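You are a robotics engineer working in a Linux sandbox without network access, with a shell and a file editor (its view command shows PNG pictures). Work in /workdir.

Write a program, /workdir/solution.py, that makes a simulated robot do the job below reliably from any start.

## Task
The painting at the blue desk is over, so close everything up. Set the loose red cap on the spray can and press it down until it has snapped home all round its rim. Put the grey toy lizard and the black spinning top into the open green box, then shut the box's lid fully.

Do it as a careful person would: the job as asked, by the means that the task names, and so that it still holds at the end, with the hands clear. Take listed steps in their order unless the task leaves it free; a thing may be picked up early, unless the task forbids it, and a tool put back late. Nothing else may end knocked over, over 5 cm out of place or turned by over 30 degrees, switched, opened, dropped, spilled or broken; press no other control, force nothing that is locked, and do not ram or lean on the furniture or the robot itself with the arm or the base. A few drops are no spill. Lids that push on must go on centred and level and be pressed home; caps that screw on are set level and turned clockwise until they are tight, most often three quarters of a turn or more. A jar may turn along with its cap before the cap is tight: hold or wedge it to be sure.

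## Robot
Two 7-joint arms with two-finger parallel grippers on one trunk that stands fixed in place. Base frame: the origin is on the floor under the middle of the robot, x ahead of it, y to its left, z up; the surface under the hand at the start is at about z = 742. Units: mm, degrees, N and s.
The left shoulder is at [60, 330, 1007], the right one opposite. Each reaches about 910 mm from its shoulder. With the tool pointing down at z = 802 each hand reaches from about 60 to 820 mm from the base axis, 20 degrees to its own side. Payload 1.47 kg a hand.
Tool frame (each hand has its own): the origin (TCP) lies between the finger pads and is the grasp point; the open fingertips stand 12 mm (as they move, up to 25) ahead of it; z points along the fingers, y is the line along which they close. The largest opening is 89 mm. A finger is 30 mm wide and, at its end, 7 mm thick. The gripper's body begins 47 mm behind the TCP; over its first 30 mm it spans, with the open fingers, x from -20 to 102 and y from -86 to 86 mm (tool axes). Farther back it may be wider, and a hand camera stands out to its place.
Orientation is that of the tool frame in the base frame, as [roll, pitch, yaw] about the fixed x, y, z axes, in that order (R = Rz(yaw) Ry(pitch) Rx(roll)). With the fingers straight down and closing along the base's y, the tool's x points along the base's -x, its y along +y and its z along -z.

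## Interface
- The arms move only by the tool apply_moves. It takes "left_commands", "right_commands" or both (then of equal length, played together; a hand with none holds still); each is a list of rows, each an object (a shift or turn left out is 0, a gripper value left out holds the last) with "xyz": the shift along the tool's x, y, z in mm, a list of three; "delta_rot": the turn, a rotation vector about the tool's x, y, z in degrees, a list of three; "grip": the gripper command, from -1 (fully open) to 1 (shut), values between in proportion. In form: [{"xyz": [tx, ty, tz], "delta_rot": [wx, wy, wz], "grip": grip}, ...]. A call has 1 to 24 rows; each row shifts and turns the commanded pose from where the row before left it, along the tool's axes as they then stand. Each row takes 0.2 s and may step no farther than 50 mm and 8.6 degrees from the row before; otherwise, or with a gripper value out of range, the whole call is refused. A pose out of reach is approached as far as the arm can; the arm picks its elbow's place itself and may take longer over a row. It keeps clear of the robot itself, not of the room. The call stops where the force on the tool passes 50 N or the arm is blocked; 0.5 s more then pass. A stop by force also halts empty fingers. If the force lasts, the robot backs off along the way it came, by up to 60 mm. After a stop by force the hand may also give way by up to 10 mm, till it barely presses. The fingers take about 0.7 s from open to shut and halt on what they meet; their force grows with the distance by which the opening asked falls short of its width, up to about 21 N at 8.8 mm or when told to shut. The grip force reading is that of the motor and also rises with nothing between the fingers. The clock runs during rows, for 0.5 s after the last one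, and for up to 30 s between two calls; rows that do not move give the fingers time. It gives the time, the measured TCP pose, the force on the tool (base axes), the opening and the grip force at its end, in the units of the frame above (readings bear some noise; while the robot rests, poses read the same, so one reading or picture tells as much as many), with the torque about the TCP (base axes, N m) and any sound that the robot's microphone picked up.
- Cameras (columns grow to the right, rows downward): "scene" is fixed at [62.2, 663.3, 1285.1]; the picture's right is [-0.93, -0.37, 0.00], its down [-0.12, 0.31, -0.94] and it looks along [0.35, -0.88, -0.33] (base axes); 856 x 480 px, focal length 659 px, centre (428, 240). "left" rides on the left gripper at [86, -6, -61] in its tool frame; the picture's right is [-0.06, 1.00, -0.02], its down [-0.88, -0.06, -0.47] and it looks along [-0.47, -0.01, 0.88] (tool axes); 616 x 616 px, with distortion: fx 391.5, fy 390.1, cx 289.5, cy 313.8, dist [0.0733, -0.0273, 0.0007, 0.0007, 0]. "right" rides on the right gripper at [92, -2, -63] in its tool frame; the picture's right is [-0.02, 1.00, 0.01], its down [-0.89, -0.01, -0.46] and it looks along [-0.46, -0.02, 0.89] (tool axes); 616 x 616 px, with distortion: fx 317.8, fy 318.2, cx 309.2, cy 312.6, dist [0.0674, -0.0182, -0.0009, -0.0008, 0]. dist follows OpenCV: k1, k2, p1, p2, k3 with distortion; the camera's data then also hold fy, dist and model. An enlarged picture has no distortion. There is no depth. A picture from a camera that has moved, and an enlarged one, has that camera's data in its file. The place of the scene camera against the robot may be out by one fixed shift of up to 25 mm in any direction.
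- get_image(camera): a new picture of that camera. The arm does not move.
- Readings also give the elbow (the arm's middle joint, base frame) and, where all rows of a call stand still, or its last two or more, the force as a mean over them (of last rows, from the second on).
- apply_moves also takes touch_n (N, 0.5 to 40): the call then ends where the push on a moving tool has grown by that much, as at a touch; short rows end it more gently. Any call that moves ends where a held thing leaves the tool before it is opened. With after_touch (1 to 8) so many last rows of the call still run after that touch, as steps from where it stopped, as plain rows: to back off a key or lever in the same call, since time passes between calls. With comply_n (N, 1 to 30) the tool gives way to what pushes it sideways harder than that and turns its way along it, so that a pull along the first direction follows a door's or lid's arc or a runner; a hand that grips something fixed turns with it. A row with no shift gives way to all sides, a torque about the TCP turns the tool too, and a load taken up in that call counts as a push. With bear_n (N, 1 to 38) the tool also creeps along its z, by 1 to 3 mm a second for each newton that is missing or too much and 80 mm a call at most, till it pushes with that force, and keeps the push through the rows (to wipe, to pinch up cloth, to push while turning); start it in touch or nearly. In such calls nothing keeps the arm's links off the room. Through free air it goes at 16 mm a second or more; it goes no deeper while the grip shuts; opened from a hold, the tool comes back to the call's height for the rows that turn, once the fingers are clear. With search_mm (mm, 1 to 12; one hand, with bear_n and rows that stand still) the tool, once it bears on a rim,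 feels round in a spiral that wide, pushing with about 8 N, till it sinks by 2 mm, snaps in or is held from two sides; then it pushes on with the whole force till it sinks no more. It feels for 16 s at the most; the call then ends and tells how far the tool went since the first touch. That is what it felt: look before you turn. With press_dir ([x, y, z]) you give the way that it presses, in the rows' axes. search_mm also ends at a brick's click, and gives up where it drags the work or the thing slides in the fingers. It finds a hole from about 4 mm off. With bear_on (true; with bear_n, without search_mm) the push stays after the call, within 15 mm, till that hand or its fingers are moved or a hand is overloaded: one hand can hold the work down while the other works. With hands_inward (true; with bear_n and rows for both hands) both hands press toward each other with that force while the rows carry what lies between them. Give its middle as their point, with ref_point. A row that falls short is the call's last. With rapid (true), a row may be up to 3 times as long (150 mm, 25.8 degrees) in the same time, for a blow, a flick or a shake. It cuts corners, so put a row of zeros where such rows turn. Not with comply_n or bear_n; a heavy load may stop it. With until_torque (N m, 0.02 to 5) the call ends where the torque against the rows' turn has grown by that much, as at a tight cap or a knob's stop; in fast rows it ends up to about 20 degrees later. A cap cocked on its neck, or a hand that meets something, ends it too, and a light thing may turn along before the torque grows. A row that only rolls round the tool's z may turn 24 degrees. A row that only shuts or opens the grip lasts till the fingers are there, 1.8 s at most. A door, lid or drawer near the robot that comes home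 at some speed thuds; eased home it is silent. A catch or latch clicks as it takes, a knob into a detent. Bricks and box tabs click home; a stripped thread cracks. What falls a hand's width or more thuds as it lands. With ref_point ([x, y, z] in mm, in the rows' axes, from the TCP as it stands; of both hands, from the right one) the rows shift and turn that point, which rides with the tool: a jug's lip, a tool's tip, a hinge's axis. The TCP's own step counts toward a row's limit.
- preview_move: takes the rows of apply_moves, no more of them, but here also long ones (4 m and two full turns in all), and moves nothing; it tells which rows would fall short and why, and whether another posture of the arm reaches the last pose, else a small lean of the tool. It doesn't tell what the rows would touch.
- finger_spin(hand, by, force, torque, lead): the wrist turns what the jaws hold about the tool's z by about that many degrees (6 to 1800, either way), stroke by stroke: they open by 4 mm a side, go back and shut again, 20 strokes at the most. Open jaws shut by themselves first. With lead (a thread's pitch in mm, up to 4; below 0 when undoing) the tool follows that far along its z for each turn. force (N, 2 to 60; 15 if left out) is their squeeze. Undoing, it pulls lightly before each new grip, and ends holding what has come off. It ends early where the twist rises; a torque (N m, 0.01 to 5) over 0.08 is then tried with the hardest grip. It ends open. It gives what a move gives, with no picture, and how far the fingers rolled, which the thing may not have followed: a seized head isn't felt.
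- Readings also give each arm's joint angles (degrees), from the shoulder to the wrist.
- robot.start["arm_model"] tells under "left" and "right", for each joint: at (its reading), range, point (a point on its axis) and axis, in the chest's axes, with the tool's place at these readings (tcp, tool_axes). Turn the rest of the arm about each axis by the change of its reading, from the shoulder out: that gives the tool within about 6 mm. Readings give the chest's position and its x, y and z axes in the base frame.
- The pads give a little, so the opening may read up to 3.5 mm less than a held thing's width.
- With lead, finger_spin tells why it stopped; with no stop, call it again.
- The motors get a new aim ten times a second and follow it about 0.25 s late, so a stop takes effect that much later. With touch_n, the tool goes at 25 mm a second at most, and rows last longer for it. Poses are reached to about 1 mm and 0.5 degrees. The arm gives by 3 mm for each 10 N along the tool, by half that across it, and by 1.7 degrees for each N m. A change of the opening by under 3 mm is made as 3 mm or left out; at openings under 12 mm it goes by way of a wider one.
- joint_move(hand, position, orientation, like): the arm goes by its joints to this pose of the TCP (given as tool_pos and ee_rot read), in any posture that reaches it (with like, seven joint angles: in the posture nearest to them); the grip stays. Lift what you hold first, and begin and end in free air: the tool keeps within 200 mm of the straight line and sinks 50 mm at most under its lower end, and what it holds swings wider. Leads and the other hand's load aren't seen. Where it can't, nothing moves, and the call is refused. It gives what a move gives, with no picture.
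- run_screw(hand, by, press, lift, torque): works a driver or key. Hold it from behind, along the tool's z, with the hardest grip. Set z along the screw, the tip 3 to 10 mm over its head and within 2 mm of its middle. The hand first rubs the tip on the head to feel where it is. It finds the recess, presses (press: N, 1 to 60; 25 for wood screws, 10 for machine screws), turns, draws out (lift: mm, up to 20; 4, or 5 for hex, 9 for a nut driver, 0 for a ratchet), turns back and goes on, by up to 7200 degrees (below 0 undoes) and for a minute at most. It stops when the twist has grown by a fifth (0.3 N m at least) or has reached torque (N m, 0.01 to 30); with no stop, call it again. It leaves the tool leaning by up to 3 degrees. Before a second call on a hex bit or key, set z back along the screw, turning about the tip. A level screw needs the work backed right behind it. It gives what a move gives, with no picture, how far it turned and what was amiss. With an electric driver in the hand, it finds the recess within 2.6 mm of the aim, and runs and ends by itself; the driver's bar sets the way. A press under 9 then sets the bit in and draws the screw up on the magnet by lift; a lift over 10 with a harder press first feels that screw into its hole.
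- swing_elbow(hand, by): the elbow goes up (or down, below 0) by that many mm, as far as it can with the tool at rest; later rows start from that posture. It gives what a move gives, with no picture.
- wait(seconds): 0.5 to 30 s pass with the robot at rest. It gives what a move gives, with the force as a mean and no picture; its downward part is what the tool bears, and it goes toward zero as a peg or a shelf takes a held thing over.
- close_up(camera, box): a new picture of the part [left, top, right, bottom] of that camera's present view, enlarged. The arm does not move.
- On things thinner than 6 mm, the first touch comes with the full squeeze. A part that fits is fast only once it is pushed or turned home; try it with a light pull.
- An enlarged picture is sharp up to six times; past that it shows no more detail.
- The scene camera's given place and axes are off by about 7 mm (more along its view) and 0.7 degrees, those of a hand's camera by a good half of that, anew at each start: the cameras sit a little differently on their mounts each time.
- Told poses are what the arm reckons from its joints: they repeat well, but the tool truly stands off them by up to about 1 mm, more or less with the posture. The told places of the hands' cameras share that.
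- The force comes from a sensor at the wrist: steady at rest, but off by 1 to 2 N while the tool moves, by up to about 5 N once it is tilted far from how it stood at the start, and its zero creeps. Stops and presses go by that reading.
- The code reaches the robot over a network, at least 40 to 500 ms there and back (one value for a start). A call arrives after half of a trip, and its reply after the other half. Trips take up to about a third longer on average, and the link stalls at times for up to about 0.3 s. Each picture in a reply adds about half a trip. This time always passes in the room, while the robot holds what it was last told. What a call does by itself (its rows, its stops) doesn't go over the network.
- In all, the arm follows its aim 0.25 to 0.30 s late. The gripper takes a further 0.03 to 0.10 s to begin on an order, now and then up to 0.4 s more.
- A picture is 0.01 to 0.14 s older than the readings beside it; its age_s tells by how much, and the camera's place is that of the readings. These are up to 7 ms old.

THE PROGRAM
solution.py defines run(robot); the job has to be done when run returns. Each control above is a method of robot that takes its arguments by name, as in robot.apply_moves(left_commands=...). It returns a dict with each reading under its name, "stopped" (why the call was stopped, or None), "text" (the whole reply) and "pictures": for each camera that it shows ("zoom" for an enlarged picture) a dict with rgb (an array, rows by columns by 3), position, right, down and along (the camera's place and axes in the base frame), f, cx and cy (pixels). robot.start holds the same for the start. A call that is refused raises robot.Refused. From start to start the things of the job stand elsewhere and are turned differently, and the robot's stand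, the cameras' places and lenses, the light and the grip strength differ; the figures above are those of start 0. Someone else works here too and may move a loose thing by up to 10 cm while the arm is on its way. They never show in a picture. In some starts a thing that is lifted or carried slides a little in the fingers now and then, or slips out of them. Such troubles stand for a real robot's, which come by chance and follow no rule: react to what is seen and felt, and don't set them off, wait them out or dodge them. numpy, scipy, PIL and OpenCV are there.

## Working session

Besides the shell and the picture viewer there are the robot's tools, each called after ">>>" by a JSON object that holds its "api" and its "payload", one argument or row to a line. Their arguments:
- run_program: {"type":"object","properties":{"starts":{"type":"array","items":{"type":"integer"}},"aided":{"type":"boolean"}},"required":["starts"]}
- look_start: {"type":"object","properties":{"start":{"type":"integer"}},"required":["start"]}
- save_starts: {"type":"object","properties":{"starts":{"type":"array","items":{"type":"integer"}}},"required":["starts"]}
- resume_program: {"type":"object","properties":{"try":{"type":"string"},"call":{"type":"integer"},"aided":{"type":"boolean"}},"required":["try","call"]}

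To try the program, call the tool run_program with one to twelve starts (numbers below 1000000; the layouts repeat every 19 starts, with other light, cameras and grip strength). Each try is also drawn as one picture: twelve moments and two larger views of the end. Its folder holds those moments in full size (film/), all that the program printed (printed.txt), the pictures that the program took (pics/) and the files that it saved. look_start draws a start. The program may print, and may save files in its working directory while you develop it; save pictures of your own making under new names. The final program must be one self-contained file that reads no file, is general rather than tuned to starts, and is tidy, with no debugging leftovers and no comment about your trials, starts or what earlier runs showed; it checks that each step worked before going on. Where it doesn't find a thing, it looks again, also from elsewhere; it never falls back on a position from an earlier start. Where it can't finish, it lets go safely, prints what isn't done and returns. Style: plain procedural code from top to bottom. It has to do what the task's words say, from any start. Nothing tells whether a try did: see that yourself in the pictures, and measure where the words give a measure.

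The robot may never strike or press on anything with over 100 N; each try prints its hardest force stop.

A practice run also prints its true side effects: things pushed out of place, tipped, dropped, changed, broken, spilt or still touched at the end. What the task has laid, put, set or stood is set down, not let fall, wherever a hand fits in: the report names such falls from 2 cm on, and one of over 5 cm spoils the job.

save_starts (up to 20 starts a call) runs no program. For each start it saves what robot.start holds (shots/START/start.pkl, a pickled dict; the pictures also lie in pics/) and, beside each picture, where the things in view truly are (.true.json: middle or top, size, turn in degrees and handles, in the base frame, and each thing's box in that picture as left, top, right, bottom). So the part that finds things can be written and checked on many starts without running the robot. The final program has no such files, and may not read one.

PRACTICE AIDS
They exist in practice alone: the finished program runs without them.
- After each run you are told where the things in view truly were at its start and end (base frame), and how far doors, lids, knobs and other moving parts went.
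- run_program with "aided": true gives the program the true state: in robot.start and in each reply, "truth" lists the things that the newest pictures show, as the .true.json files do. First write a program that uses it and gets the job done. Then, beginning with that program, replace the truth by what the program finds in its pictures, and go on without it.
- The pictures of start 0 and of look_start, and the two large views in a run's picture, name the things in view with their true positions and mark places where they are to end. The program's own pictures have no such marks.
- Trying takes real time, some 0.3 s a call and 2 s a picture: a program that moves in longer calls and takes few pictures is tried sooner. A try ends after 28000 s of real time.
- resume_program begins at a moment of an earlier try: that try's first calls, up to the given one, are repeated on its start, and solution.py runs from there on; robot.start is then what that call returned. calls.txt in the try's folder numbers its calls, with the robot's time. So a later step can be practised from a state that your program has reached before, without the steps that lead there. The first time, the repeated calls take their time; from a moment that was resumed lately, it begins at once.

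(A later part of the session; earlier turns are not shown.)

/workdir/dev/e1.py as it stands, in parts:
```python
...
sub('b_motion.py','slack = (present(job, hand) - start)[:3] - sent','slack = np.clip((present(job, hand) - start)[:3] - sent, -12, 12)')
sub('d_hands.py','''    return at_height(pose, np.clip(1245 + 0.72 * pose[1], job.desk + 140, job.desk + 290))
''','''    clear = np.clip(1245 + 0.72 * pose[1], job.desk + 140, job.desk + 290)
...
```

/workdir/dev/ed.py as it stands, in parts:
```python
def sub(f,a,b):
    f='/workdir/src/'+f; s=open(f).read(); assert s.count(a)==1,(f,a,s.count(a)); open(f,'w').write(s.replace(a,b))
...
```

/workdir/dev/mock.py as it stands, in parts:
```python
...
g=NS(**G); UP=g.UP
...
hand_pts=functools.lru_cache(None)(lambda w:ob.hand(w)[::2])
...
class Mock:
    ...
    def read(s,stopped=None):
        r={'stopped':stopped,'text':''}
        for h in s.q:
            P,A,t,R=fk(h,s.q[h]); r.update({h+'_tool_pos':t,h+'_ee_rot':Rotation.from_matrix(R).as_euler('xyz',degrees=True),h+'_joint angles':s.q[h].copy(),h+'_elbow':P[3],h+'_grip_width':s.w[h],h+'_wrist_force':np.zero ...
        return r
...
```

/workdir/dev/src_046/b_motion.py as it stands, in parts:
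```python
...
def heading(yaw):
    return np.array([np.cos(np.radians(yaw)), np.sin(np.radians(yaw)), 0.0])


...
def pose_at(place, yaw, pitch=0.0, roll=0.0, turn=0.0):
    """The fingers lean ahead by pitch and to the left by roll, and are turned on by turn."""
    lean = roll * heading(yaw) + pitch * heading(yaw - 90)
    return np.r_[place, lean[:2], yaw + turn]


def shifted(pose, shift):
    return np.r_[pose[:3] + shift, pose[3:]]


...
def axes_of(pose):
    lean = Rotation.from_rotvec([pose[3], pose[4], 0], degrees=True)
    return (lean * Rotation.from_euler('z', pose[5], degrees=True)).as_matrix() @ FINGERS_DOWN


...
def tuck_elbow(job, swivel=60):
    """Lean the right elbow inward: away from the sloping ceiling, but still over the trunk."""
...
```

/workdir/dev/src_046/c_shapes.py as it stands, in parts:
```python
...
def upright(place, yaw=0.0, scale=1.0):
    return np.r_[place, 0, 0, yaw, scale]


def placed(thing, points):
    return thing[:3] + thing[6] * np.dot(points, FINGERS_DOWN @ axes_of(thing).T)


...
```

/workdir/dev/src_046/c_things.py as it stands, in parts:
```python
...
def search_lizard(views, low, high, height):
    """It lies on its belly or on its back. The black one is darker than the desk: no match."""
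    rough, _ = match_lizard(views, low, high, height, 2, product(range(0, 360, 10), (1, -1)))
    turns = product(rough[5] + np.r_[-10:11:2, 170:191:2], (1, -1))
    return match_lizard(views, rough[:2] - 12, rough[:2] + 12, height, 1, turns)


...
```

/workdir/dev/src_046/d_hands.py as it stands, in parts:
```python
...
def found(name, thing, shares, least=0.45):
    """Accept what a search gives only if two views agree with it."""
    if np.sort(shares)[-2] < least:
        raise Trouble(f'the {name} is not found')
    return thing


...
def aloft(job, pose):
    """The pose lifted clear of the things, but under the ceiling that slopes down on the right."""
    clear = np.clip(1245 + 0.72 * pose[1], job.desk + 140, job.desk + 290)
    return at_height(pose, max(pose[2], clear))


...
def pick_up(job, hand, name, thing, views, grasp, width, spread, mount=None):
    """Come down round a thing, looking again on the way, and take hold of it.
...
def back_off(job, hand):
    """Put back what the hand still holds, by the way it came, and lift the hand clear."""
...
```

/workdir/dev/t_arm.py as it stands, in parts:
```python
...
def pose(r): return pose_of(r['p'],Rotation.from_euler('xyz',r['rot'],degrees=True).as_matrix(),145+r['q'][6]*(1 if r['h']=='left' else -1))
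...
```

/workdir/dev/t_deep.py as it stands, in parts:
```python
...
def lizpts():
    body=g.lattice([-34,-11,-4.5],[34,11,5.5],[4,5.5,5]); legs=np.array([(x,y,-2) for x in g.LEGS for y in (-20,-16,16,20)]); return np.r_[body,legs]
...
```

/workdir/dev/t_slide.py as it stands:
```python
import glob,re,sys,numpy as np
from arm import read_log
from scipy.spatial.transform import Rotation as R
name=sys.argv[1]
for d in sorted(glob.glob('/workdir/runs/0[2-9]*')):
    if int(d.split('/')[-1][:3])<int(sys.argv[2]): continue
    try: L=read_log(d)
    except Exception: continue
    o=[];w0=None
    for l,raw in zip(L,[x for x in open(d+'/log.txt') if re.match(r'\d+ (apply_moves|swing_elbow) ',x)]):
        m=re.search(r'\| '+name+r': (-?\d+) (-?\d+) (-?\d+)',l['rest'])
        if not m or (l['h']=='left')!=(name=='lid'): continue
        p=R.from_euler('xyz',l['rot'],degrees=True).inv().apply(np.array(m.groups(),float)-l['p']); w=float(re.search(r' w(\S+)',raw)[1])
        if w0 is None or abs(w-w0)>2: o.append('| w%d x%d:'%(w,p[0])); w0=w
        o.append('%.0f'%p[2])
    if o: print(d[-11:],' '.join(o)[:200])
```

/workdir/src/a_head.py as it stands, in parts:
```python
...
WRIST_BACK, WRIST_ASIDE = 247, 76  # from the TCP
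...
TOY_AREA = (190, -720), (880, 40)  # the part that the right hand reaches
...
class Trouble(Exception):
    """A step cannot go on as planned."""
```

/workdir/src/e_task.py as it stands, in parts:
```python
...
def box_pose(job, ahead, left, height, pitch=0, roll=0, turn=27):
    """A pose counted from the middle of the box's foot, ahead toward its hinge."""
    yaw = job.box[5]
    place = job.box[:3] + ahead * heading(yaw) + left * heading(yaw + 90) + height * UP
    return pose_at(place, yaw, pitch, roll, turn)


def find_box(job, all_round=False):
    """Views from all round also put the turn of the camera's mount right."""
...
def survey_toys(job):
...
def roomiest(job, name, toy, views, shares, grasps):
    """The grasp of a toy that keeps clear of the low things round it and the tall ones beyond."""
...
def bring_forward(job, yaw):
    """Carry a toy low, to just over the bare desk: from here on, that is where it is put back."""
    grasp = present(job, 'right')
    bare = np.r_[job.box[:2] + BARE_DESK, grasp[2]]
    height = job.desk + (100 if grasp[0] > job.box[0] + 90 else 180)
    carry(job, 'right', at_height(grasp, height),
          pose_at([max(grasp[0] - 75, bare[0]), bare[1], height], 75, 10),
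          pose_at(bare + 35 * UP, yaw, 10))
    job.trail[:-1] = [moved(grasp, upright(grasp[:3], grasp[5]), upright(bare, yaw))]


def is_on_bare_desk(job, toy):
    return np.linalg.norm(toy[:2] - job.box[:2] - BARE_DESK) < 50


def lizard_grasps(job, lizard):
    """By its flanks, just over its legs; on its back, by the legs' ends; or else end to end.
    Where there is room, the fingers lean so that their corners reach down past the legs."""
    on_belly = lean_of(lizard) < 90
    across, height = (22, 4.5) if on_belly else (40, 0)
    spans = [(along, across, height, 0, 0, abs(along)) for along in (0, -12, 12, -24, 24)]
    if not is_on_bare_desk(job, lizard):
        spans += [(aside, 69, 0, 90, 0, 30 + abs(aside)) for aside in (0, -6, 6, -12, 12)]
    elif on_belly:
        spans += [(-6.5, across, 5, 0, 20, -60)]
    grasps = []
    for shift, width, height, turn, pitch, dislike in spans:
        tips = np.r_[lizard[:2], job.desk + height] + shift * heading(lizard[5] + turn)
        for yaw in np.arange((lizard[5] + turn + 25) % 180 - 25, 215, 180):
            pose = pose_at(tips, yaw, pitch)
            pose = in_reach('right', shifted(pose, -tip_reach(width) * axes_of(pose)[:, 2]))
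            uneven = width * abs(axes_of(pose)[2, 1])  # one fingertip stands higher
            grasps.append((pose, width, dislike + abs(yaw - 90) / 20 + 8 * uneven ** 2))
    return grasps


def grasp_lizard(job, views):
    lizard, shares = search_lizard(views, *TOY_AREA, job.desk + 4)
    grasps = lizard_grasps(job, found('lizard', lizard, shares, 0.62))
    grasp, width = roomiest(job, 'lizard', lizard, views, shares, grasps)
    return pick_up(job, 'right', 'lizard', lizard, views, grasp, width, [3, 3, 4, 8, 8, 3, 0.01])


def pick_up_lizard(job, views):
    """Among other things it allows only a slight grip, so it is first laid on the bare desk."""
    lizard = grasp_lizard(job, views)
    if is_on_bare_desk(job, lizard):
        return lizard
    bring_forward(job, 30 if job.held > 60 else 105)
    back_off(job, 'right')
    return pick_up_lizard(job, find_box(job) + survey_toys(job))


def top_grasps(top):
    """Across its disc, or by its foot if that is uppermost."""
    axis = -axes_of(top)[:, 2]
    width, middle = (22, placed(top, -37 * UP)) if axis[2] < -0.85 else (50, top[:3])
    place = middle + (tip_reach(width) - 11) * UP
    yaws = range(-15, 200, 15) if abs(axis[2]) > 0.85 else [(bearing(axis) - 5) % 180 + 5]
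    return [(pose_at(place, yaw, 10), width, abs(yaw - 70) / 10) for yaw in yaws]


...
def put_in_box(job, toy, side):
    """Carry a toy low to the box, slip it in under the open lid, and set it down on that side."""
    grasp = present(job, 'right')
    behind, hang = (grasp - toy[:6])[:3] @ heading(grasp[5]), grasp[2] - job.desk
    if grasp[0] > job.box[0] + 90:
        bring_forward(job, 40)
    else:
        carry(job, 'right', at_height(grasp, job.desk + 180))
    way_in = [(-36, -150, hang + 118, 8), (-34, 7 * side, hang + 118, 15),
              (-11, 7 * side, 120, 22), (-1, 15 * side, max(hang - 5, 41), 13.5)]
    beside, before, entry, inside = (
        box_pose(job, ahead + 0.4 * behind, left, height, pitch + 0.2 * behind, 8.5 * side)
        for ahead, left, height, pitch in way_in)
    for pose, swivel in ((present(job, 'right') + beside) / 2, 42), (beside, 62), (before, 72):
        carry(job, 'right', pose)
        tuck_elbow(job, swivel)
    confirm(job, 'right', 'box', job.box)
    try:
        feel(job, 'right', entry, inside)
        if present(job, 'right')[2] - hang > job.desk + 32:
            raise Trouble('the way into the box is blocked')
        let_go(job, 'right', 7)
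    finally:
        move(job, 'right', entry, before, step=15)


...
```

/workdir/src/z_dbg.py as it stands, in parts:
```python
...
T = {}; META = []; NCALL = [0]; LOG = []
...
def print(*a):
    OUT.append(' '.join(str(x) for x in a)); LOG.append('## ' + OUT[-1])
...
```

```bash
cd /workdir/dev && python - <<'E'
from ed import *
s=open('/workdir/src/e_task.py').read()
a=s.index('def grasp_lizard'); b=s.index('def top_grasps')
s=s[:a]+'''def pick_up_lizard(job, views):
    """Among other things it allows only a slight grip, so it is first laid on the bare desk."""
    for _ in range(3):
        lizard, shares = search_lizard(views, *TOY_AREA, job.desk + 4)
        grasps = lizard_grasps(job, found('lizard', lizard, shares, 0.62))
        grasp, width = roomiest(job, 'lizard', lizard, views, shares, grasps)
        pick_up(job, 'right', 'lizard', lizard, views, grasp, width, [3, 3, 4, 8, 8, 3, 0.01])
        if is_on_bare_desk(job, lizard):
            return lizard
        bring_forward(job, 30 if job.held > 60 else 120)
        back_off(job, 'right')
        views = find_box(job) + survey_toys(job)
    raise Trouble('the lizard does not stay where it is laid')


'''+s[b:]
open('/workdir/src/e_task.py','w').write(s)
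sub('d_hands.py',"""    clear = np.clip(1245 + 0.72 * pose[1], job.desk + 140, job.desk + 290)""","""    rightmost = pose[1] - WRIST_BACK * max(axes_of(pose)[1, 2], 0)
    clear = np.clip(1245 + 0.72 * rightmost, job.desk + 140, job.desk + 290)""")
E
export OMP_NUM_THREADS=1; H=r python mock.py 0 200 2>&1 | grep -v "cap_the_can\|get_ready" | cut -c1-200; cat > t_deep2.py <<'E'
from t_deep import *
job=NS(box=g.upright([0,0,0]),desk=0); liz=g.upright([0,0,4.5]); side=1
cl=lambda X:ob.ni.map_coordinates(ob.D,(X+ob.O).T,order=1,cval=40).min()
for flip in (0,1):
  for mode in ('tcp','tips','zero'):
    grasp=g.pose_at([-6.5,0,5],180*flip,20); tips=grasp[:3].copy(); grasp=g.shifted(grasp,-25*g.axes_of(grasp)[:,2])
    toy=(g.placed(liz,lizpts())-grasp[:3])@g.axes_of(grasp); behind={'tcp':grasp[:3],'tips':tips,'zero':0*tips}[mode]@g.heading(grasp[5]); hang=grasp[2]
    way_in=[(-36,-150,hang+118,8),(-34,7*side,hang+118,15),(-11,7*side,120,22),(-1,15*side,max(hang-5,41),13.5)]
    P=[g.box_pose(job,a+.4*behind,l,h,p+.2*behind,8.5*side) for a,l,h,p in way_in]; out=[]
    for a,b in zip(P,P[1:]):
        m=np.array([99.,99])
        for p in np.linspace(a,b,40):
            R=g.axes_of(p); T=p[:3]+toy@R.T; m=np.minimum(m,[cl(p[:3]+hand_pts(22)@R.T),cl(T)])
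            if T[:,2].min()<3.5: break
        out+=list(m)
    print(flip,mode,round(behind),np.r_[out,cl(p[:3]+hand_pts(29)@R.T),p[2]-hang,T[:,2].mean()-8,T[:,2].min()-3.5])
E
python t_deep2.py
```

```text
r | back_off:172<pick_up_lizard:248<stow:300 | ceil 24 (#3, 1/197)
r | back_off:173<pick_up_lizard:248<stow:300 | ceil -12 (#3, 1/197)
r | back_off:176 | q1 7 (#116, 5/99) | q7 0 (#149, 1/99) | ceil 28 (#33, 3/99)
r | bring_forward:207<pick_up_lizard:247<stow:300 | q1 0 (#1, 4/200) | box 0 (#49, 5/200) | ceil 16 (#3, 1/200)
r | bring_forward:207<put_in_box:275<stow:300 | q1 6 (#119, 1/200)
r | look_at_box:175<stow:301 | q7 5 (#123, 1/200)
r | pick_up:126<pick_up_lizard:244<stow:300 | q1 0 (#116, 15/200) | q7 1 (#149, 1/200) | ceil 21 (#51, 10/200)
r | pick_up:126<pick_up_top:266<stow:300 | q1 3 (#119, 1/200) | ceil 29 (#73, 1/200)
r | pick_up:128<pick_up_lizard:244<stow:300 | q1 0 (#1, 15/200) | q7 1 (#149, 1/200) | box 0 (#25, 1/200)
r | pick_up:128<pick_up_top:266<stow:300 | q1 2 (#119, 1/200) | trunk -22 (#185, 3/200)
r | pick_up:137<pick_up_lizard:244<stow:300 | q1 0 (#1, 4/200) | box 3 (#25, 1/200)
r | pick_up:137<pick_up_top:266<stow:300 | q1 6 (#119, 1/200) | trunk -20 (#185, 2/200)
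r | pick_up:140<pick_up_lizard:244<stow:300 | q1 0 (#1, 4/200) | box 0 (#136, 6/200)
r | pick_up:140<pick_up_top:266<stow:300 | q1 6 (#119, 1/200) | trunk -20 (#185, 2/200) | box 1 (#91, 1/200)
r | put_in_box:277<stow:300 | trunk -16 (#185, 2/200)
r | put_in_box:284<stow:300 | q7 5 (#83, 1/200) | trunk -15 (#161, 10/200)
r | put_in_box:288<stow:300 | q7 4 (#123, 2/200) | trunk 17 (#156, 1/200) | box 1 (#113, 23/200)
r | put_in_box:293<stow:300 | q7 3 (#123, 2/200) | trunk 18 (#156, 1/200)
r | travel:54<find_box:169<pick_up_lizard:249<stow:300 | -swivel -125 (#1, 1/197)
r | travel:54<find_box:169<stow:297 | q7 5 (#149, 1/200) | -swivel -117 (#61, 13/200)
r | travel:54<pick_up:123<pick_up_lizard:244<stow:300 | ceil 18 (#51, 10/200)
r | travel:54<pick_up:123<pick_up_top:266<stow:300 | trunk 15 (#185, 4/200) | ceil 27 (#73, 1/200)
r | travel:54<survey_toys:184<pick_up_lizard:249<stow:300 | ceil 21 (#33, 10/197)
r | travel:54<survey_toys:184<stow:300 | ceil 21 (#33, 10/200)
r | tuck_elbow:180<pick_up:125<pick_up_lizard:244<stow:300 | q7 1 (#149, 1/200) | ceil 27 (#151, 1/200)
r | tuck_elbow:180<put_in_box:285<stow:300 | q7 4 (#123, 1/200)
200 Done: the can is capped, both toys are in the box, and its lid is shut [0, 1, 2, 3, 4, 5]
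50 stow: shoved [0, 1, 2, 13, 14, 20]
63 stow: what was held has slipped from the fingers [2, 3, 11, 12, 18, 19]
rows 837.05
0 tcp -15 [20.1  1.9 13.8 16.7  9.8 10.2  8.7 12.5  7.8  2.9]
0 tips -6 [18.8  1.  13.4 12.5  9.   6.1  9.  12.5  8.2  4.3]
0 zero 0 [17.6  0.5 13.1  9.3  8.4  3.   8.4 12.5  8.4  5.3]
1 tcp -2 [18.   5.2 13.2 16.5  8.6  7.1  8.6 12.5  9.4  6. ]
1 tips 6 [16.4  3.5 12.9 17.5  8.3 11.3  8.3 12.5  9.4  7. ]
1 zero 0 [17.6  4.7 13.1 17.   8.4  8.1  8.4 12.5  9.4  6.2]
```

```bash
cd /workdir/dev && export OMP_NUM_THREADS=1; sed -i "s/hang+118/max(hang,37)+118/g; s/('tcp','tips','zero')/('tcp',)/" t_deep2.py; python t_deep2.py; python mock.py one 3 | grep -B14 -A3 "back_off:173<pick_up_liz" | cut -c1-170 | head -60; python mock.py one 149 | grep -B6 -A2 "back_off:176" | cut -c1-170 | head -30
```

```text
0 tcp -15 [23.5  6.9 13.8 16.7  9.8 10.2  8.7 12.5  7.8  2.9]
1 tcp -2 [23.4 12.1 13.2 16.5  8.6  7.1  8.6 12.5  9.4  6. ]
right travel:54<survey_toys:184<stow:300 [ 609 -350  994] [-137  -51  102   70   38  103  134] [236  40  45  48  56]
right travel:54<survey_toys:184<stow:300 [ 639 -334 1010] [-124  -46  105   79   22   82   80] [322  40  50  52  49]
right travel:54<survey_toys:184<stow:300 [ 639 -360  985] [-118  -31  107  100   19   57   41] [322  40  90  77  32]
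right swing tuck_elbow:180<survey_toys:184<stow:300 [ 639 -360  985] [-114  -52   90   98   44   67   26] [282  40 104  77  58]
right pick_up:122<pick_up_lizard:244<stow:300 [ 639 -359  985] [-114  -52   90   98   44   67   26] 0
right travel:54<pick_up:123<pick_up_lizard:244<stow:300 [ 655 -372  977] [-136  -51  100   79   50   88   49] [294  40  42  42  56]
right pick_up:126<pick_up_lizard:244<stow:300 [ 690 -371  977] [-145  -55  104   66   52   92   53] [362  40  38  41  58]
right pick_up:128<pick_up_lizard:244<stow:300 [ 690 -372  874] [-141  -60  108   77   57   80   49] [361  40  48  50  57]
right pick_up:128<pick_up_lizard:244<stow:300 [ 690 -372  814] [-141  -65  111   80   60   75   47] [356  40 134 134  58]
right pick_up:137<pick_up_lizard:244<stow:300 [ 689 -371  815] [-141  -65  111   80   60   75   47] [356  40 173 172  58]
right pick_up:140<pick_up_lizard:244<stow:300 [ 690 -372  764] [-142  -68  114   81   63   70   46] [355  40 181 180  58]
right pick_up:146<pick_up_lizard:244<stow:300 [ 689 -371  764] [-142  -68  114   81   63   70   46] 0
right bring_forward:207<pick_up_lizard:247<stow:300 [ 394 -283  799] [-82 -41  86 146  60  62  18] [236  40 152 152  42]
right back_off:172<pick_up_lizard:248<stow:300 [ 394 -283  794] [-74 -48  86 150  63  55  22] [192  40 191 236  48]
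right back_off:173<pick_up_lizard:248<stow:300 [ 394 -283  764] [-79 -47  95 150  69  51  19] [194  40 208 254  47]
right let_go:163<back_off:174<pick_up_lizard:248<stow:300 [ 394 -283  764] [-79 -47  95 150  69  51  19] 0
right back_off:176<pick_up_lizard:248<stow:300 [ 394 -283 1030] [-64 -52  49 129  37  90  31] [177  40  58  55  56]
right travel:54<find_box:169<pick_up_lizard:249<stow:300 [ 380 -169 1055] [-71 -71  50 119  51 111 104] [100  40  63  62  88]
--
right travel:54<survey_toys:184<stow:300 [ 666 -360  985] [-124  -37  109   93   25   61   47] [330  40  92  79  38]
right swing tuck_elbow:180<survey_toys:184<stow:300 [ 666 -360  985] [-120  -51   95   91   43   68   37] [302  40 101  79  57]
right pick_up:122<pick_up_lizard:244<stow:300 [ 666 -359  985] [-120  -51   95   91   43   68   37] 0
right travel:54<pick_up:123<pick_up_lizard:244<stow:300 [ 283 -240 1030] [-68 -86  37 138  44 118 139] [ 28  40  85  64 102]
right swing tuck_elbow:180<pick_up:125<pick_up_lizard:244<stow:300 [ 283 -240 1030] [-47 -71  37 141  35 102 155] [120  40  85  90  75]
right pick_up:126<pick_up_lizard:244<stow:300 [ 318 -240 1030] [-51 -65  41 137  37  98 155] [124  40  83  89  69]
right pick_up:128<pick_up_lizard:244<stow:300 [ 318 -240  874] [-47 -68  61 157  56  80 153] [108  40  93  98  67]
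right pick_up:128<pick_up_lizard:244<stow:300 [ 318 -240  814] [-48 -65  74 161  67  72 151] [107  28 221 224  64]
right pick_up:137<pick_up_lizard:244<stow:300 [ 318 -240  815] [-48 -65  74 160  67  72 151] [108  29 260 263  64]
right pick_up:140<pick_up_lizard:244<stow:300 [ 318 -240  764] [-53 -63  87 161  78  65 147] [104   0 269 271  63]
right pick_up:146<pick_up_lizard:244<stow:300 [ 318 -240  764] [-53 -63  87 161  78  65 147] 0
right bring_forward:207<pick_up_lizard:247<stow:300 [ 394 -283  816] [-54 -12  59 150  29  42  47] [107  10  32 131  10]
right bring_forward:207<pick_up_lizard:247<stow:300 [ 394 -283  799] [-56  -5  61 151  23  38  45] [386  40  15 228   5]
right back_off:172<pick_up_lizard:248<stow:300 [ 394 -283  794] [-55 -10  66 155  19  30  53] [363  40  24 236   9]
right back_off:173<pick_up_lizard:248<stow:300 [ 394 -283  764] [-65   5  70 155 -14  22  78] [375  40 -12 254  -5]
right let_go:163<back_off:174<pick_up_lizard:248<stow:300 [ 393 -284  763] [-65   5  70 155 -14  22  78] 0
right back_off:176<pick_up_lizard:248<stow:300 [ 393 -284 1030] [-45 -39  40 131  24  81  43] [262  40  49  55  35]
right travel:54<find_box:169<pick_up_lizard:249<stow:300 [ 406 -169 1055] [-61 -53  56 118  41  96 124] [181  40  53  60  63]
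right pick_up:128<pick_up_lizard:244<stow:300 [ 727 -393  818] [-152  -66  117   65   56   77   36] [395  40 129 130  55]
right pick_up:137<pick_up_lizard:244<stow:300 [ 726 -392  819] [-152  -66  117   65   56   77   36] [395  40 168 168  55]
right pick_up:140<pick_up_lizard:244<stow:300 [ 727 -393  768] [-153  -70  119   66   59   72   35] [394  40 177 176  55]
right pick_up:146<pick_up_lizard:244<stow:300 [ 726 -392  768] [-153  -70  119   66   59   72   35] 0
right bring_forward:207<pick_up_lizard:247<stow:300 [ 468 -290  807] [-101  -39   99  132   56   62   25] [277  40 148 148  39] the held thing left the tool
stow: what was held has slipped from the fingers
right back_off:176 [ 468 -290 1008] [-84 -36  67 117  39  88  35] [272  40  48  62  42]
right travel:54<find_box:169<stow:297 [ 348 -170 1055] [-64 -72  47 124  48 111  95] [91 40 52 65 87]
right find_box:169<stow:297 [ 348 -170 1055] [-64 -72  47 124  48 111  95] 0
--
right pick_up:128<pick_up_lizard:244<stow:300 [ 433 -266  817] [-63 -61  88 153  80  46 165] [108  17 260 229  62]
right pick_up:137<pick_up_lizard:244<stow:300 [ 433 -266  818] [-63 -61  88 153  80  46 165] [109  17 272 267  62]
right pick_up:140<pick_up_lizard:244<stow:300 [ 433 -266  767] [-69 -62 100 151  92  41 160] [104   9 273 275  61]
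right pick_up:146<pick_up_lizard:244<stow:300 [ 433 -266  767] [-69 -62 100 151  92  41 160] 0
right put_in_box:277<stow:300 [ 433 -266  787] [-66 -61  95 152  87  43 162] [108  12 278 292  61] the held thing left the tool
stow: what was held has slipped from the fingers
right back_off:176 [ 433 -266 1034] [-59 -64  51 137  46  73 174] [111  17 120  92  69]
right travel:54<find_box:169<stow:297 [ 406 -169 1055] [-49 -40  53 119  32  87 133] [139  40  93  93  46]
right find_box:169<stow:297 [ 406 -169 1055] [-49 -40  53 119  32  87 133] 0
--
right pick_up:137<pick_up_lizard:244<stow:300 [ 440 -285  818] [-103  -58   92  125   61   90   -7] [229  40 203 224  59]
right pick_up:140<pick_up_lizard:244<stow:300 [ 440 -285  767] [-107  -61   99  126   67   85   -9] [228  40 211 232  59]
right pick_up:146<pick_up_lizard:244<stow:300 [ 440 -285  767] [-107  -61   99  126   67   85   -9] 0
right put_in_box:277<stow:300 [ 440 -285  924] [-99 -52  78 119  51 100  -3] [229  40 115 139  58]
right put_in_box:284<stow:300 [ 436 -281  918] [-97 -57  75 123  55 100   9] [215  40 119 139  63] the held thing left the tool
stow: what was held has slipped from the fingers
right back_off:176 [ 436 -281 1007] [-97 -53  67 113  48 109  13] [218  40  50  69  63]
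right travel:54<find_box:169<stow:297 [ 389 -169 1055] [-85 -84  45 116  60 125  99] [ 89  40  53  68 108]
right find_box:169<stow:297 [ 389 -169 1055] [-85 -84  45 116  60 125  99] 0
```

```bash
cd /workdir/dev && python - <<'E'
from ed import *
sub('e_task.py',"""        for yaw in np.arange((lizard[5] + turn + 25) % 180 - 25, 215, 180):""","""        least_yaw = 25 if pitch else -25
        for yaw in np.arange((lizard[5] + turn - least_yaw) % 180 + least_yaw, 215, 180):""")
sub('e_task.py',"""upright(bare, yaw))]
""","""upright(bare, yaw))]
    tuck_elbow(job, 55)
""")
sub('e_task.py',"""    way_in = [(-36, -150, hang + 118, 8), (-34, 7 * side, hang + 118, 15),
""","""    over_rim = max(hang, 37) + 118
    way_in = [(-36, -150, over_rim, 8), (-34, 7 * side, over_rim, 15),
""")
E
cd .. && bash build.sh z_dbg.py && sed -n '/^def put_in_box/,/^def shut_lid/p' src/e_task.py
```

```text
1332 ../solution.py
def put_in_box(job, toy, side):
    """Carry a toy low to the box, slip it in under the open lid, and set it down on that side."""
    grasp = present(job, 'right')
    behind, hang = (grasp - toy[:6])[:3] @ heading(grasp[5]), grasp[2] - job.desk
    if grasp[0] > job.box[0] + 90:
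        bring_forward(job, 40)
    else:
        carry(job, 'right', at_height(grasp, job.desk + 180))
    over_rim = max(hang, 37) + 118
    way_in = [(-36, -150, over_rim, 8), (-34, 7 * side, over_rim, 15),
              (-11, 7 * side, 120, 22), (-1, 15 * side, max(hang - 5, 41), 13.5)]
    beside, before, entry, inside = (
        box_pose(job, ahead + 0.4 * behind, left, height, pitch + 0.2 * behind, 8.5 * side)
        for ahead, left, height, pitch in way_in)
    for pose, swivel in ((present(job, 'right') + beside) / 2, 42), (beside, 62), (before, 72):
        carry(job, 'right', pose)
        tuck_elbow(job, swivel)
    confirm(job, 'right', 'box', job.box)
    try:
        feel(job, 'right', entry, inside)
        if present(job, 'right')[2] - hang > job.desk + 32:
            raise Trouble('the way into the box is blocked')
        let_go(job, 'right', 7)
    finally:
        move(job, 'right', entry, before, step=15)


def stow(job, pick_up_toy, side):
    views = find_box(job)
    covered = floor_covered(look_at_box(job), job.box)
    if job.attempt == 0 or covered < job.covered + 2:
        put_in_box(job, pick_up_toy(job, views + survey_toys(job)), side)
        covered = floor_covered(look_at_box(job), job.box)
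        if covered < job.covered + 2:
            raise Trouble('the toy is not seen in the box')
    job.covered = covered


def shut_lid(job):
```

>>> {"api": "run_program", "payload": {
  "starts": [75,70,79,61],
  "aided": true
}}

```text
start 75: the program ran to its end; ended at 788 s after 431 calls; force stops 0; side effects: none; picture: runs/049_start75/film.png
truly, at the start (base frame, mm): spray can middle [315.0, 164.0, 839.0], turned 138.0 degrees; toy lizard middle [656.0, -469.0, 759.0], turned -86.0 degrees; green parts box inside top [378.0, -165.0, 758.0], turned -96.0 degrees; spinning top middle [658.0, -324.0, 780.0], turned -41.0 degrees; green parts box lid middle [428.0, -170.0, 934.0], turned to 109.2 degrees (shut 0.0, open 112.0); spool feeder lid middle [654.0, -12.0, 946.0], turned to -0.0 degrees (shut 0.0, open 72.0); lid middle [406.0, 86.0, 778.0], turned -67.0 degrees; gantry lead middle [502.0, 235.0, 834.0]; filament spool middle [667.0, 32.0, 877.0], turned -3.0 degrees; filament spool middle [671.0, 120.0, 877.0], turned 176.0 degrees; filament spool middle [663.0, -56.0, 877.0], turned -3.0 degrees; green parts box middle [376.0, -165.0, 815.0], turned -96.0 degrees; open printer preheat button middle [376.0, 264.0, 780.0], slid to -0.0 (shut 0.0, open 3.0); spool feeder dry button middle [501.0, -202.0, 789.0], slid to -0.0 (shut 0.0, open 3.0); filament spool middle [659.0, -144.0, 877.0], turned -3.0 degrees; open printer stop button middle [377.0, 292.0, 780.0], slid to -0.0 (shut 0.0, open 3.0)
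truly, at the end (base frame, mm): spray can middle [317.0, 162.0, 839.0], turned 138.0 degrees; green parts box lid middle [381.0, -166.0, 861.0], turned to -0.0 degrees (shut 0.0, open 112.0); lid middle [317.0, 162.0, 918.0], turned -67.0 degrees; green parts box middle [378.0, -166.0, 815.0], turned -96.0 degrees; spool feeder dry button middle [501.0, -202.0, 789.0], slid to -0.0 (shut 0.0, open 3.0); open printer stop button middle [377.0, 292.0, 780.0], slid to -0.0 (shut 0.0, open 3.0); open printer start button middle [378.0, 320.0, 780.0], slid to -0.0 (shut 0.0, open 3.0); open printer preheat button middle [376.0, 264.0, 780.0], slid to -0.0 (shut 0.0, open 3.0); gantry lead middle [502.0, 235.0, 834.0]; open printer next file button middle [379.0, 348.0, 780.0], slid to -0.0 (shut 0.0, open 3.0); open printer power switch middle [382.0, 420.0, 790.0], turned to 50.0 degrees (shut 0.0, open 50.0); filament spool middle [659.0, -144.0, 877.0], turned -3.0 degrees; spool feeder lid middle [654.0, -12.0, 946.0], turned to -0.0 degrees (shut 0.0, open 72.0); open printer gantry middle [617.0, 468.0, 1002.0], slid to -0.0 (shut -112.0, open 100.0); filament spool middle [663.0, -56.0, 877.0], turned -3.0 degrees; spool feeder middle [652.0, -20.0, 818.0], turned -93.0 degrees
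truly, parts that move: green parts box lid turns from 0 (shut) to 112 (open) degrees: 109.2 at the start, -0 to 109.2 on the way, -0 at the end; spool feeder lid turns from 0 (shut) to 72 (open) degrees: -0 at the start, -0 to -0 on the way, -0 at the end; open printer preheat button slides from 0 (shut) to 3 (open) mm: -0 at the start, -0 to -0 on the way, -0 at the end; spool feeder dry button slides from 0 (shut) to 3 (open) mm: -0 at the start, -0 to -0 on the way, -0 at the end; open printer stop button slides from 0 (shut) to 3 (open) mm: -0 at the start, -0 to -0 on the way, -0 at the end; open printer start button slides from 0 (shut) to 3 (open) mm: -0 at the start, -0 to -0 on the way, -0 at the end; open printer next file button slides from 0 (shut) to 3 (open) mm: -0 at the start, -0 to -0 on the way, -0 at the end; open printer power switch turns from 0 (shut) to 50 (open) degrees: 50 at the start, 50 to 50 on the way, 50 at the end

start 70: the program ran to its end; ended at 568 s after 379 calls; force stops 0; side effects: none; picture: runs/049_start70/film.png
truly, at the start (base frame, mm): spray can middle [316.0, 50.0, 831.0], turned -105.0 degrees; toy lizard middle [655.0, -416.0, 742.0], turned -88.0 degrees; green parts box inside top [376.0, -121.0, 740.0], turned -89.0 degrees; spinning top middle [621.0, -267.0, 763.0], turned 30.0 degrees; green parts box lid middle [427.0, -120.0, 911.0], turned to 112.0 degrees (shut 0.0, open 112.0); spool feeder lid middle [649.0, 41.0, 929.0], turned to -0.0 degrees (shut 0.0, open 72.0); lid middle [422.0, 153.0, 764.0], turned -56.0 degrees; filament spool middle [661.0, 85.0, 860.0], turned -1.0 degrees; model tower middle [538.0, -468.0, 770.0], turned -91.0 degrees; gantry lead middle [493.0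, 285.0, 817.0]; filament spool middle [659.0, -3.0, 860.0], turned -1.0 degrees; spool feeder dry button middle [500.0, -152.0, 772.0], slid to -0.0 (shut 0.0, open 3.0); green parts box middle [373.0, -121.0, 796.0], turned -89.0 degrees; filament spool middle [664.0, 173.0, 860.0], turned 178.0 degrees; toy lizard middle [579.0, -394.0, 742.0], turned -31.0 degrees; filament spool middle [657.0, -91.0, 860.0], turned -1.0 degrees
truly, at the end (base frame, mm): spray can middle [318.0, 49.0, 831.0], turned -105.0 degrees; green parts box inside top [377.0, -121.0, 740.0], turned -89.0 degrees; green parts box lid middle [377.0, -121.0, 841.0], turned to -0.0 degrees (shut 0.0, open 112.0); lid middle [318.0, 49.0, 919.0], turned -57.0 degrees; green parts box middle [375.0, -121.0, 796.0], turned -89.0 degrees; spool feeder dry button middle [500.0, -152.0, 772.0], slid to -0.0 (shut 0.0, open 3.0); gantry lead middle [493.0, 285.0, 817.0]; open printer preheat button middle [365.0, 311.0, 763.0], slid to -0.0 (shut 0.0, open 3.0); open printer stop button middle [366.0, 339.0, 763.0], slid to -0.0 (shut 0.0, open 3.0); open printer start button middle [367.0, 367.0, 763.0], slid to -0.0 (shut 0.0, open 3.0); filament spool middle [657.0, -91.0, 860.0], turned -1.0 degrees; open printer next file button middle [367.0, 395.0, 763.0], slid to -0.0 (shut 0.0, open 3.0); spool feeder lid middle [649.0, 41.0, 929.0], turned to -0.0 degrees (shut 0.0, open 72.0); filament spool middle [659.0, -3.0, 860.0], turned -1.0 degrees; open printer power switch middle [369.0, 467.0, 773.0], turned to 50.0 degrees (shut 0.0, open 50.0); filament tube middle [592.0, 535.0, 1162.0]
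truly, parts that move: green parts box lid turns from 0 (shut) to 112 (open) degrees: 112 at the start, -0 to 112 on the way, -0 at the end; spool feeder lid turns from 0 (shut) to 72 (open) degrees: -0 at the start, -0 to -0 on the way, -0 at the end; spool feeder dry button slides from 0 (shut) to 3 (open) mm: -0 at the start, -0 to -0 on the way, -0 at the end; open printer preheat button slides from 0 (shut) to 3 (open) mm: -0 at the start, -0 to -0 on the way, -0 at the end; open printer stop button slides from 0 (shut) to 3 (open) mm: -0 at the start, -0 to -0 on the way, -0 at the end; open printer start button slides from 0 (shut) to 3 (open) mm: -0 at the start, -0 to -0 on the way, -0 at the end; open printer next file button slides from 0 (shut) to 3 (open) mm: -0 at the start, -0 to -0 on the way, -0 at the end; open printer power switch turns from 0 (shut) to 50 (open) degrees: 50 at the start, 50 to 50 on the way, 50 at the end

start 79: the program ran to its end; ended at 539 s after 271 calls; force stops 0; side effects: none; picture: runs/049_start79/film.png
truly, at the start (base frame, mm): spray can middle [386.0, 51.0, 828.0], turned -16.0 degrees; toy lizard middle [690.0, -372.0, 746.0], turned -81.0 degrees; green parts box inside top [383.0, -106.0, 744.0], turned -94.0 degrees; spinning top middle [653.0, -213.0, 767.0], turned 104.0 degrees; green parts box lid middle [436.0, -110.0, 922.0], turned to 112.0 degrees (shut 0.0, open 112.0); spool feeder lid middle [643.0, 87.0, 933.0], turned to -0.0 degrees (shut 0.0, open 72.0); model tower middle [523.0, -432.0, 773.0], turned -80.0 degrees; filament spool middle [657.0, 45.0, 863.0], turned 3.0 degrees; filament spool middle [652.0, 133.0, 863.0], turned 3.0 degrees; green parts box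 middle [380.0, -105.0, 802.0], turned -94.0 degrees; spool feeder dry button middle [511.0, -117.0, 775.0], slid to -0.0 (shut 0.0, open 3.0); filament spool middle [662.0, -43.0, 863.0], turned 3.0 degrees; filament spool middle [647.0, 220.0, 863.0], turned -178.0 degrees; toy lizard middle [609.0, -352.0, 746.0], turned -27.0 degrees; model tree middle [575.0, -473.0, 777.0], turned -40.0 degrees; black tray middle [553.0, -477.0, 766.0], turned -80.0 degrees
truly, at the end (base frame, mm): spray can middle [386.0, 51.0, 828.0], turned -16.0 degrees; toy lizard middle [690.0, -372.0, 746.0], turned -81.0 degrees; green parts box inside top [383.0, -106.0, 744.0], turned -94.0 degrees; spinning top middle [653.0, -213.0, 767.0], turned 104.0 degrees; green parts box lid middle [436.0, -110.0, 922.0], turned to 112.0 degrees (shut 0.0, open 112.0); spool feeder lid middle [644.0, 87.0, 933.0], turned to -0.0 degrees (shut 0.0, open 72.0); filament spool middle [657.0, 45.0, 863.0], turned 3.0 degrees; filament spool middle [662.0, -43.0, 863.0], turned 3.0 degrees; filament spool middle [652.0, 133.0, 863.0], turned 3.0 degrees; model tower middle [523.0, -432.0, 773.0], turned -80.0 degrees; lid middle [471.0, 30.0, 766.0], turned 98.0 degrees; spool feeder middle [643.0, 79.0, 804.0], turned -87.0 degrees; spool feeder dry button middle [511.0, -117.0, 775.0], slid to -0.0 (shut 0.0, open 3.0); filament spool middle [647.0, 220.0, 863.0], turned -178.0 degrees; green parts box middle [380.0, -105.0, 802.0], turned -94.0 degrees; model tower middle [542.0, -529.0, 773.0], turned 0.0 degrees
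truly, parts that move: green parts box lid turns from 0 (shut) to 112 (open) degrees: 112 at the start, 112 to 112 on the way, 112 at the end; spool feeder lid turns from 0 (shut) to 72 (open) degrees: -0 at the start, -0 to -0 on the way, -0 at the end; spool feeder dry button slides from 0 (shut) to 3 (open) mm: -0 at the start, -0 to -0 on the way, -0 at the end; open printer preheat button slides from 0 (shut) to 3 (open) mm: -0 at the start, -0 to -0 on the way, -0 at the end; open printer stop button slides from 0 (shut) to 3 (open) mm: -0 at the start, -0 to -0 on the way, -0 at the end; open printer start button slides from 0 (shut) to 3 (open) mm: -0 at the start, -0 to -0 on the way, -0 at the end; open printer next file button slides from 0 (shut) to 3 (open) mm: -0 at the start, -0 to -0 on the way, -0 at the end

start 61: the program ran to its end; ended at 796 s after 453 calls; force stops 0; side effects: none; picture: runs/049_start61/film.png
truly, at the start (base frame, mm): spray can middle [438.0, -42.0, 834.0], turned -89.0 degrees; toy lizard middle [633.0, -499.0, 756.0], turned -94.0 degrees; green parts box inside top [379.0, -169.0, 754.0], turned -102.0 degrees; spinning top middle [641.0, -340.0, 777.0], turned 159.0 degrees; green parts box lid middle [430.0, -179.0, 929.0], turned to 112.0 degrees (shut 0.0, open 112.0); spool feeder lid middle [667.0, -38.0, 943.0], turned to -0.0 degrees (shut 0.0, open 72.0); model tower middle [511.0, -537.0, 783.0], turned -96.0 degrees; spool feeder dry button middle [502.0, -217.0, 785.0], slid to -0.0 (shut 0.0, open 3.0); lid middle [391.0, 81.0, 775.0], turned -124.0 degrees; green parts box middle [376.0, -168.0, 811.0], turned -102.0 degrees; toy lizard middle [559.0, -466.0, 756.0], turned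 -36.0 degrees; filament spool middle [683.0, 5.0, 873.0], turned -6.0 degrees; gantry lead middle [528.0, 222.0, 830.0]; filament spool middle [673.0, -82.0, 873.0], turned -6.0 degrees; model tree middle [548.0, -589.0, 787.0], turned -56.0 degrees; model tower middle [502.0, -631.0, 783.0], turned -16.0 degrees
truly, at the end (base frame, mm): spray can middle [441.0, -43.0, 834.0], turned -90.0 degrees; green parts box inside top [379.0, -169.0, 754.0], turned -102.0 degrees; green parts box lid middle [379.0, -169.0, 857.0], turned to -0.0 degrees (shut 0.0, open 112.0); lid middle [441.0, -43.0, 913.0], turned -65.0 degrees; green parts box middle [377.0, -168.0, 811.0], turned -102.0 degrees; spool feeder dry button middle [502.0, -217.0, 785.0], slid to -0.0 (shut 0.0, open 3.0); open printer stop button middle [410.0, 284.0, 776.0], slid to -0.0 (shut 0.0, open 3.0); open printer preheat button middle [407.0, 256.0, 776.0], slid to -0.0 (shut 0.0, open 3.0); gantry lead middle [528.0, 222.0, 830.0]; filament spool middle [664.0, -170.0, 873.0], turned -6.0 degrees; spool feeder lid middle [667.0, -38.0, 943.0], turned to -0.0 degrees (shut 0.0, open 72.0); filament spool middle [673.0, -82.0, 873.0], turned -6.0 degrees; open printer gantry middle [662.0, 443.0, 999.0], slid to -0.0 (shut -112.0, open 100.0); filament tube middle [652.0, 459.0, 1176.0]; spool feeder middle [665.0, -46.0, 814.0], turned -96.0 degrees; filament spool middle [683.0, 5.0, 873.0], turned -6.0 degrees
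truly, parts that move: green parts box lid turns from 0 (shut) to 112 (open) degrees: 112 at the start, -0 to 112 on the way, -0 at the end; spool feeder lid turns from 0 (shut) to 72 (open) degrees: -0 at the start, -0 to -0 on the way, -0 at the end; spool feeder dry button slides from 0 (shut) to 3 (open) mm: -0 at the start, -0 to -0 on the way, -0 at the end; open printer preheat button slides from 0 (shut) to 3 (open) mm: -0 at the start, -0 to -0 on the way, -0 at the end; open printer stop button slides from 0 (shut) to 3 (open) mm: -0 at the start, -0 to -0 on the way, -0 at the end; open printer start button slides from 0 (shut) to 3 (open) mm: -0 at the start, -0 to -0 on the way, -0 at the end; open printer gantry slides from -112 (shut) to 100 (open) mm: -0 at the start, -0 to -0 on the way, -0 at the end; open printer power switch turns from 0 (shut) to 50 (open) degrees: 50 at the start, 50 to 50 on the way, 50 at the end
```

```bash
cd /workdir/dev && python sm.py 049; python t_slide.py grey 49; grep -o "| lid: [^|]*" ../runs/049_start79/log.txt | tr '\n' ' '
```

```text
049_start61 Fcap100 Fcan76 G(388,82 y-12 l10 w62) cap100 cap100 cap94 L G(438,-40 y48 l10 w61) can50 held(-0.1 1.1 -0.6 -0.4 -0.2 84) f11.6 p-3.1snap cap93 h7.1 cap95 Fbox82 Fbox70 box84 c0 Fliz89 G(632,-473 y86 l0 w22) liz83! liz67 f5.4 liz56 f3.9 Fbox69 Fliz90 G(409,-378 y120 l0 w22) liz71 liz60 f5.5 liz55 <<SLIP>>
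   Fbox76 box84 c0 Fliz91(t179) G(410,-367 y148 l0 w40) liz88 liz60 liz57 box74 box83 c12 Fbox72 box84 c12 Ftop89 G(639,-341 y75 l10 w50) top83 top67 top58 box71 f8.7 box82 c33 Fbox70 f18.1 p-4.8click box77 <<Done: th>>
049_start70 Fcap100 Fcan88 G(420,152 y12 l10 w69) cap100 cap100 cap98 L G(314,49 y11 l10 w68) can47 held(0.3 0.4 -0.4 0 -0 93) f10.8 p-1.9snap cap84 h9.1 cap88 Fbox87 Fbox87 box77 c0 Fliz84 G(654,-392 y92 l0 w22) liz77 liz71! f4.6 liz66 Fbox89 Fliz79 G(413,-344 y120 l20 w22) liz65 liz60 f5.2 liz57 box67 box77 c6 Fbox85 box77 c7 Ftop82 G(621,-267 y75 l10 w50) top84! top71 top51 box63 f7.2 box77 c29 Fbox88 f20.1 p-4.8click box82 <<Done: th>>
049_start75 Fcap100 Fcan90 G(404,86 y12 l10 w62) cap100 cap100 cap94 L G(313,163 y12 l10 w62) can52 held(0.1 0.2 -1.3 0.3 -0.2 98) f9.9 p-1.2snap cap90 h9.1 cap86 Fbox81 Fbox89 box82 c0 Fliz88 G(652,-444 y94 l0 w22) liz92 liz2! <<the lizard is not where it should be>>
   Fbox87 box81 c0 Fliz90 G(707,-429 y4 l0 w69) liz85 liz69 liz45 f12.5 Fbox87 Fliz91 G(411,-362 y120 l20 w22) liz70! liz69! f6.2 liz65 box76 box82 c8 Fbox87 box81 c8 Ftop81 G(657,-323 y75 l10 w50) top78! top81 top60 box68 f7.3 box81 c30 Fbox87 f16.4 p-5.7click box83! <<Done: th>>
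049_start79 Fcap100 Fcan87 G(413,160 y124 l30 w64) cap100 cap100 cap92 L G(382,55 y123 l30 w65) <<SLIP>>
   Fcap66(t180) Fcan90 G(447,48 y60 l30 w7) cap87 f52.2 <<the way down to the cap is blocked>>
   Fcap56(t180) Fcan83 G(474,0 y4 l10 w7) cap95 f37.7 <<the way down to the cap is blocked>>
   <<Not done>>
049_start61 | w88 x-242: 364 | w31 x24: 24 | w22 x24: 25 27 27 27 26 | w30 x24: 29 | w32 x0: 24 | w22 x0: 24 | w8 x-9: 176 216 | w40 x0: 19 19 19 19 18 19 19 19 | w46 x2: 33 | w0 x-50: 112
049_start70 | w88 x-270: 320 | w32 x22: 25 | w21 x22: 25 25 26 25 29 28 29 28 28 29 28 | w28 x-5: 33 | w49 x-15: 42 | w0 x-48: 111 110
049_start75 | w88 x-203: 196 | w31 x-11: 69 | w68 x-8: 14 19 19 19 19 23 | w75 x-7: 27 | w31 x-5: 28 | w22 x-5: 29 28 28 29 28 29 28 28 | w29 x-2: 35 | w49 x-9: 41 | w0 x-47: 113 111 108 107 137
049_start79 | w88 x-317: 315
| lid: 416 156 766 t0 y-49  | lid: 416 155 766 t0 y-49 | lid: 416 157 826 t0 y-48 | lid: 471 26 768 t178 y97 | lid: 471 30 766 t180 y98 
```

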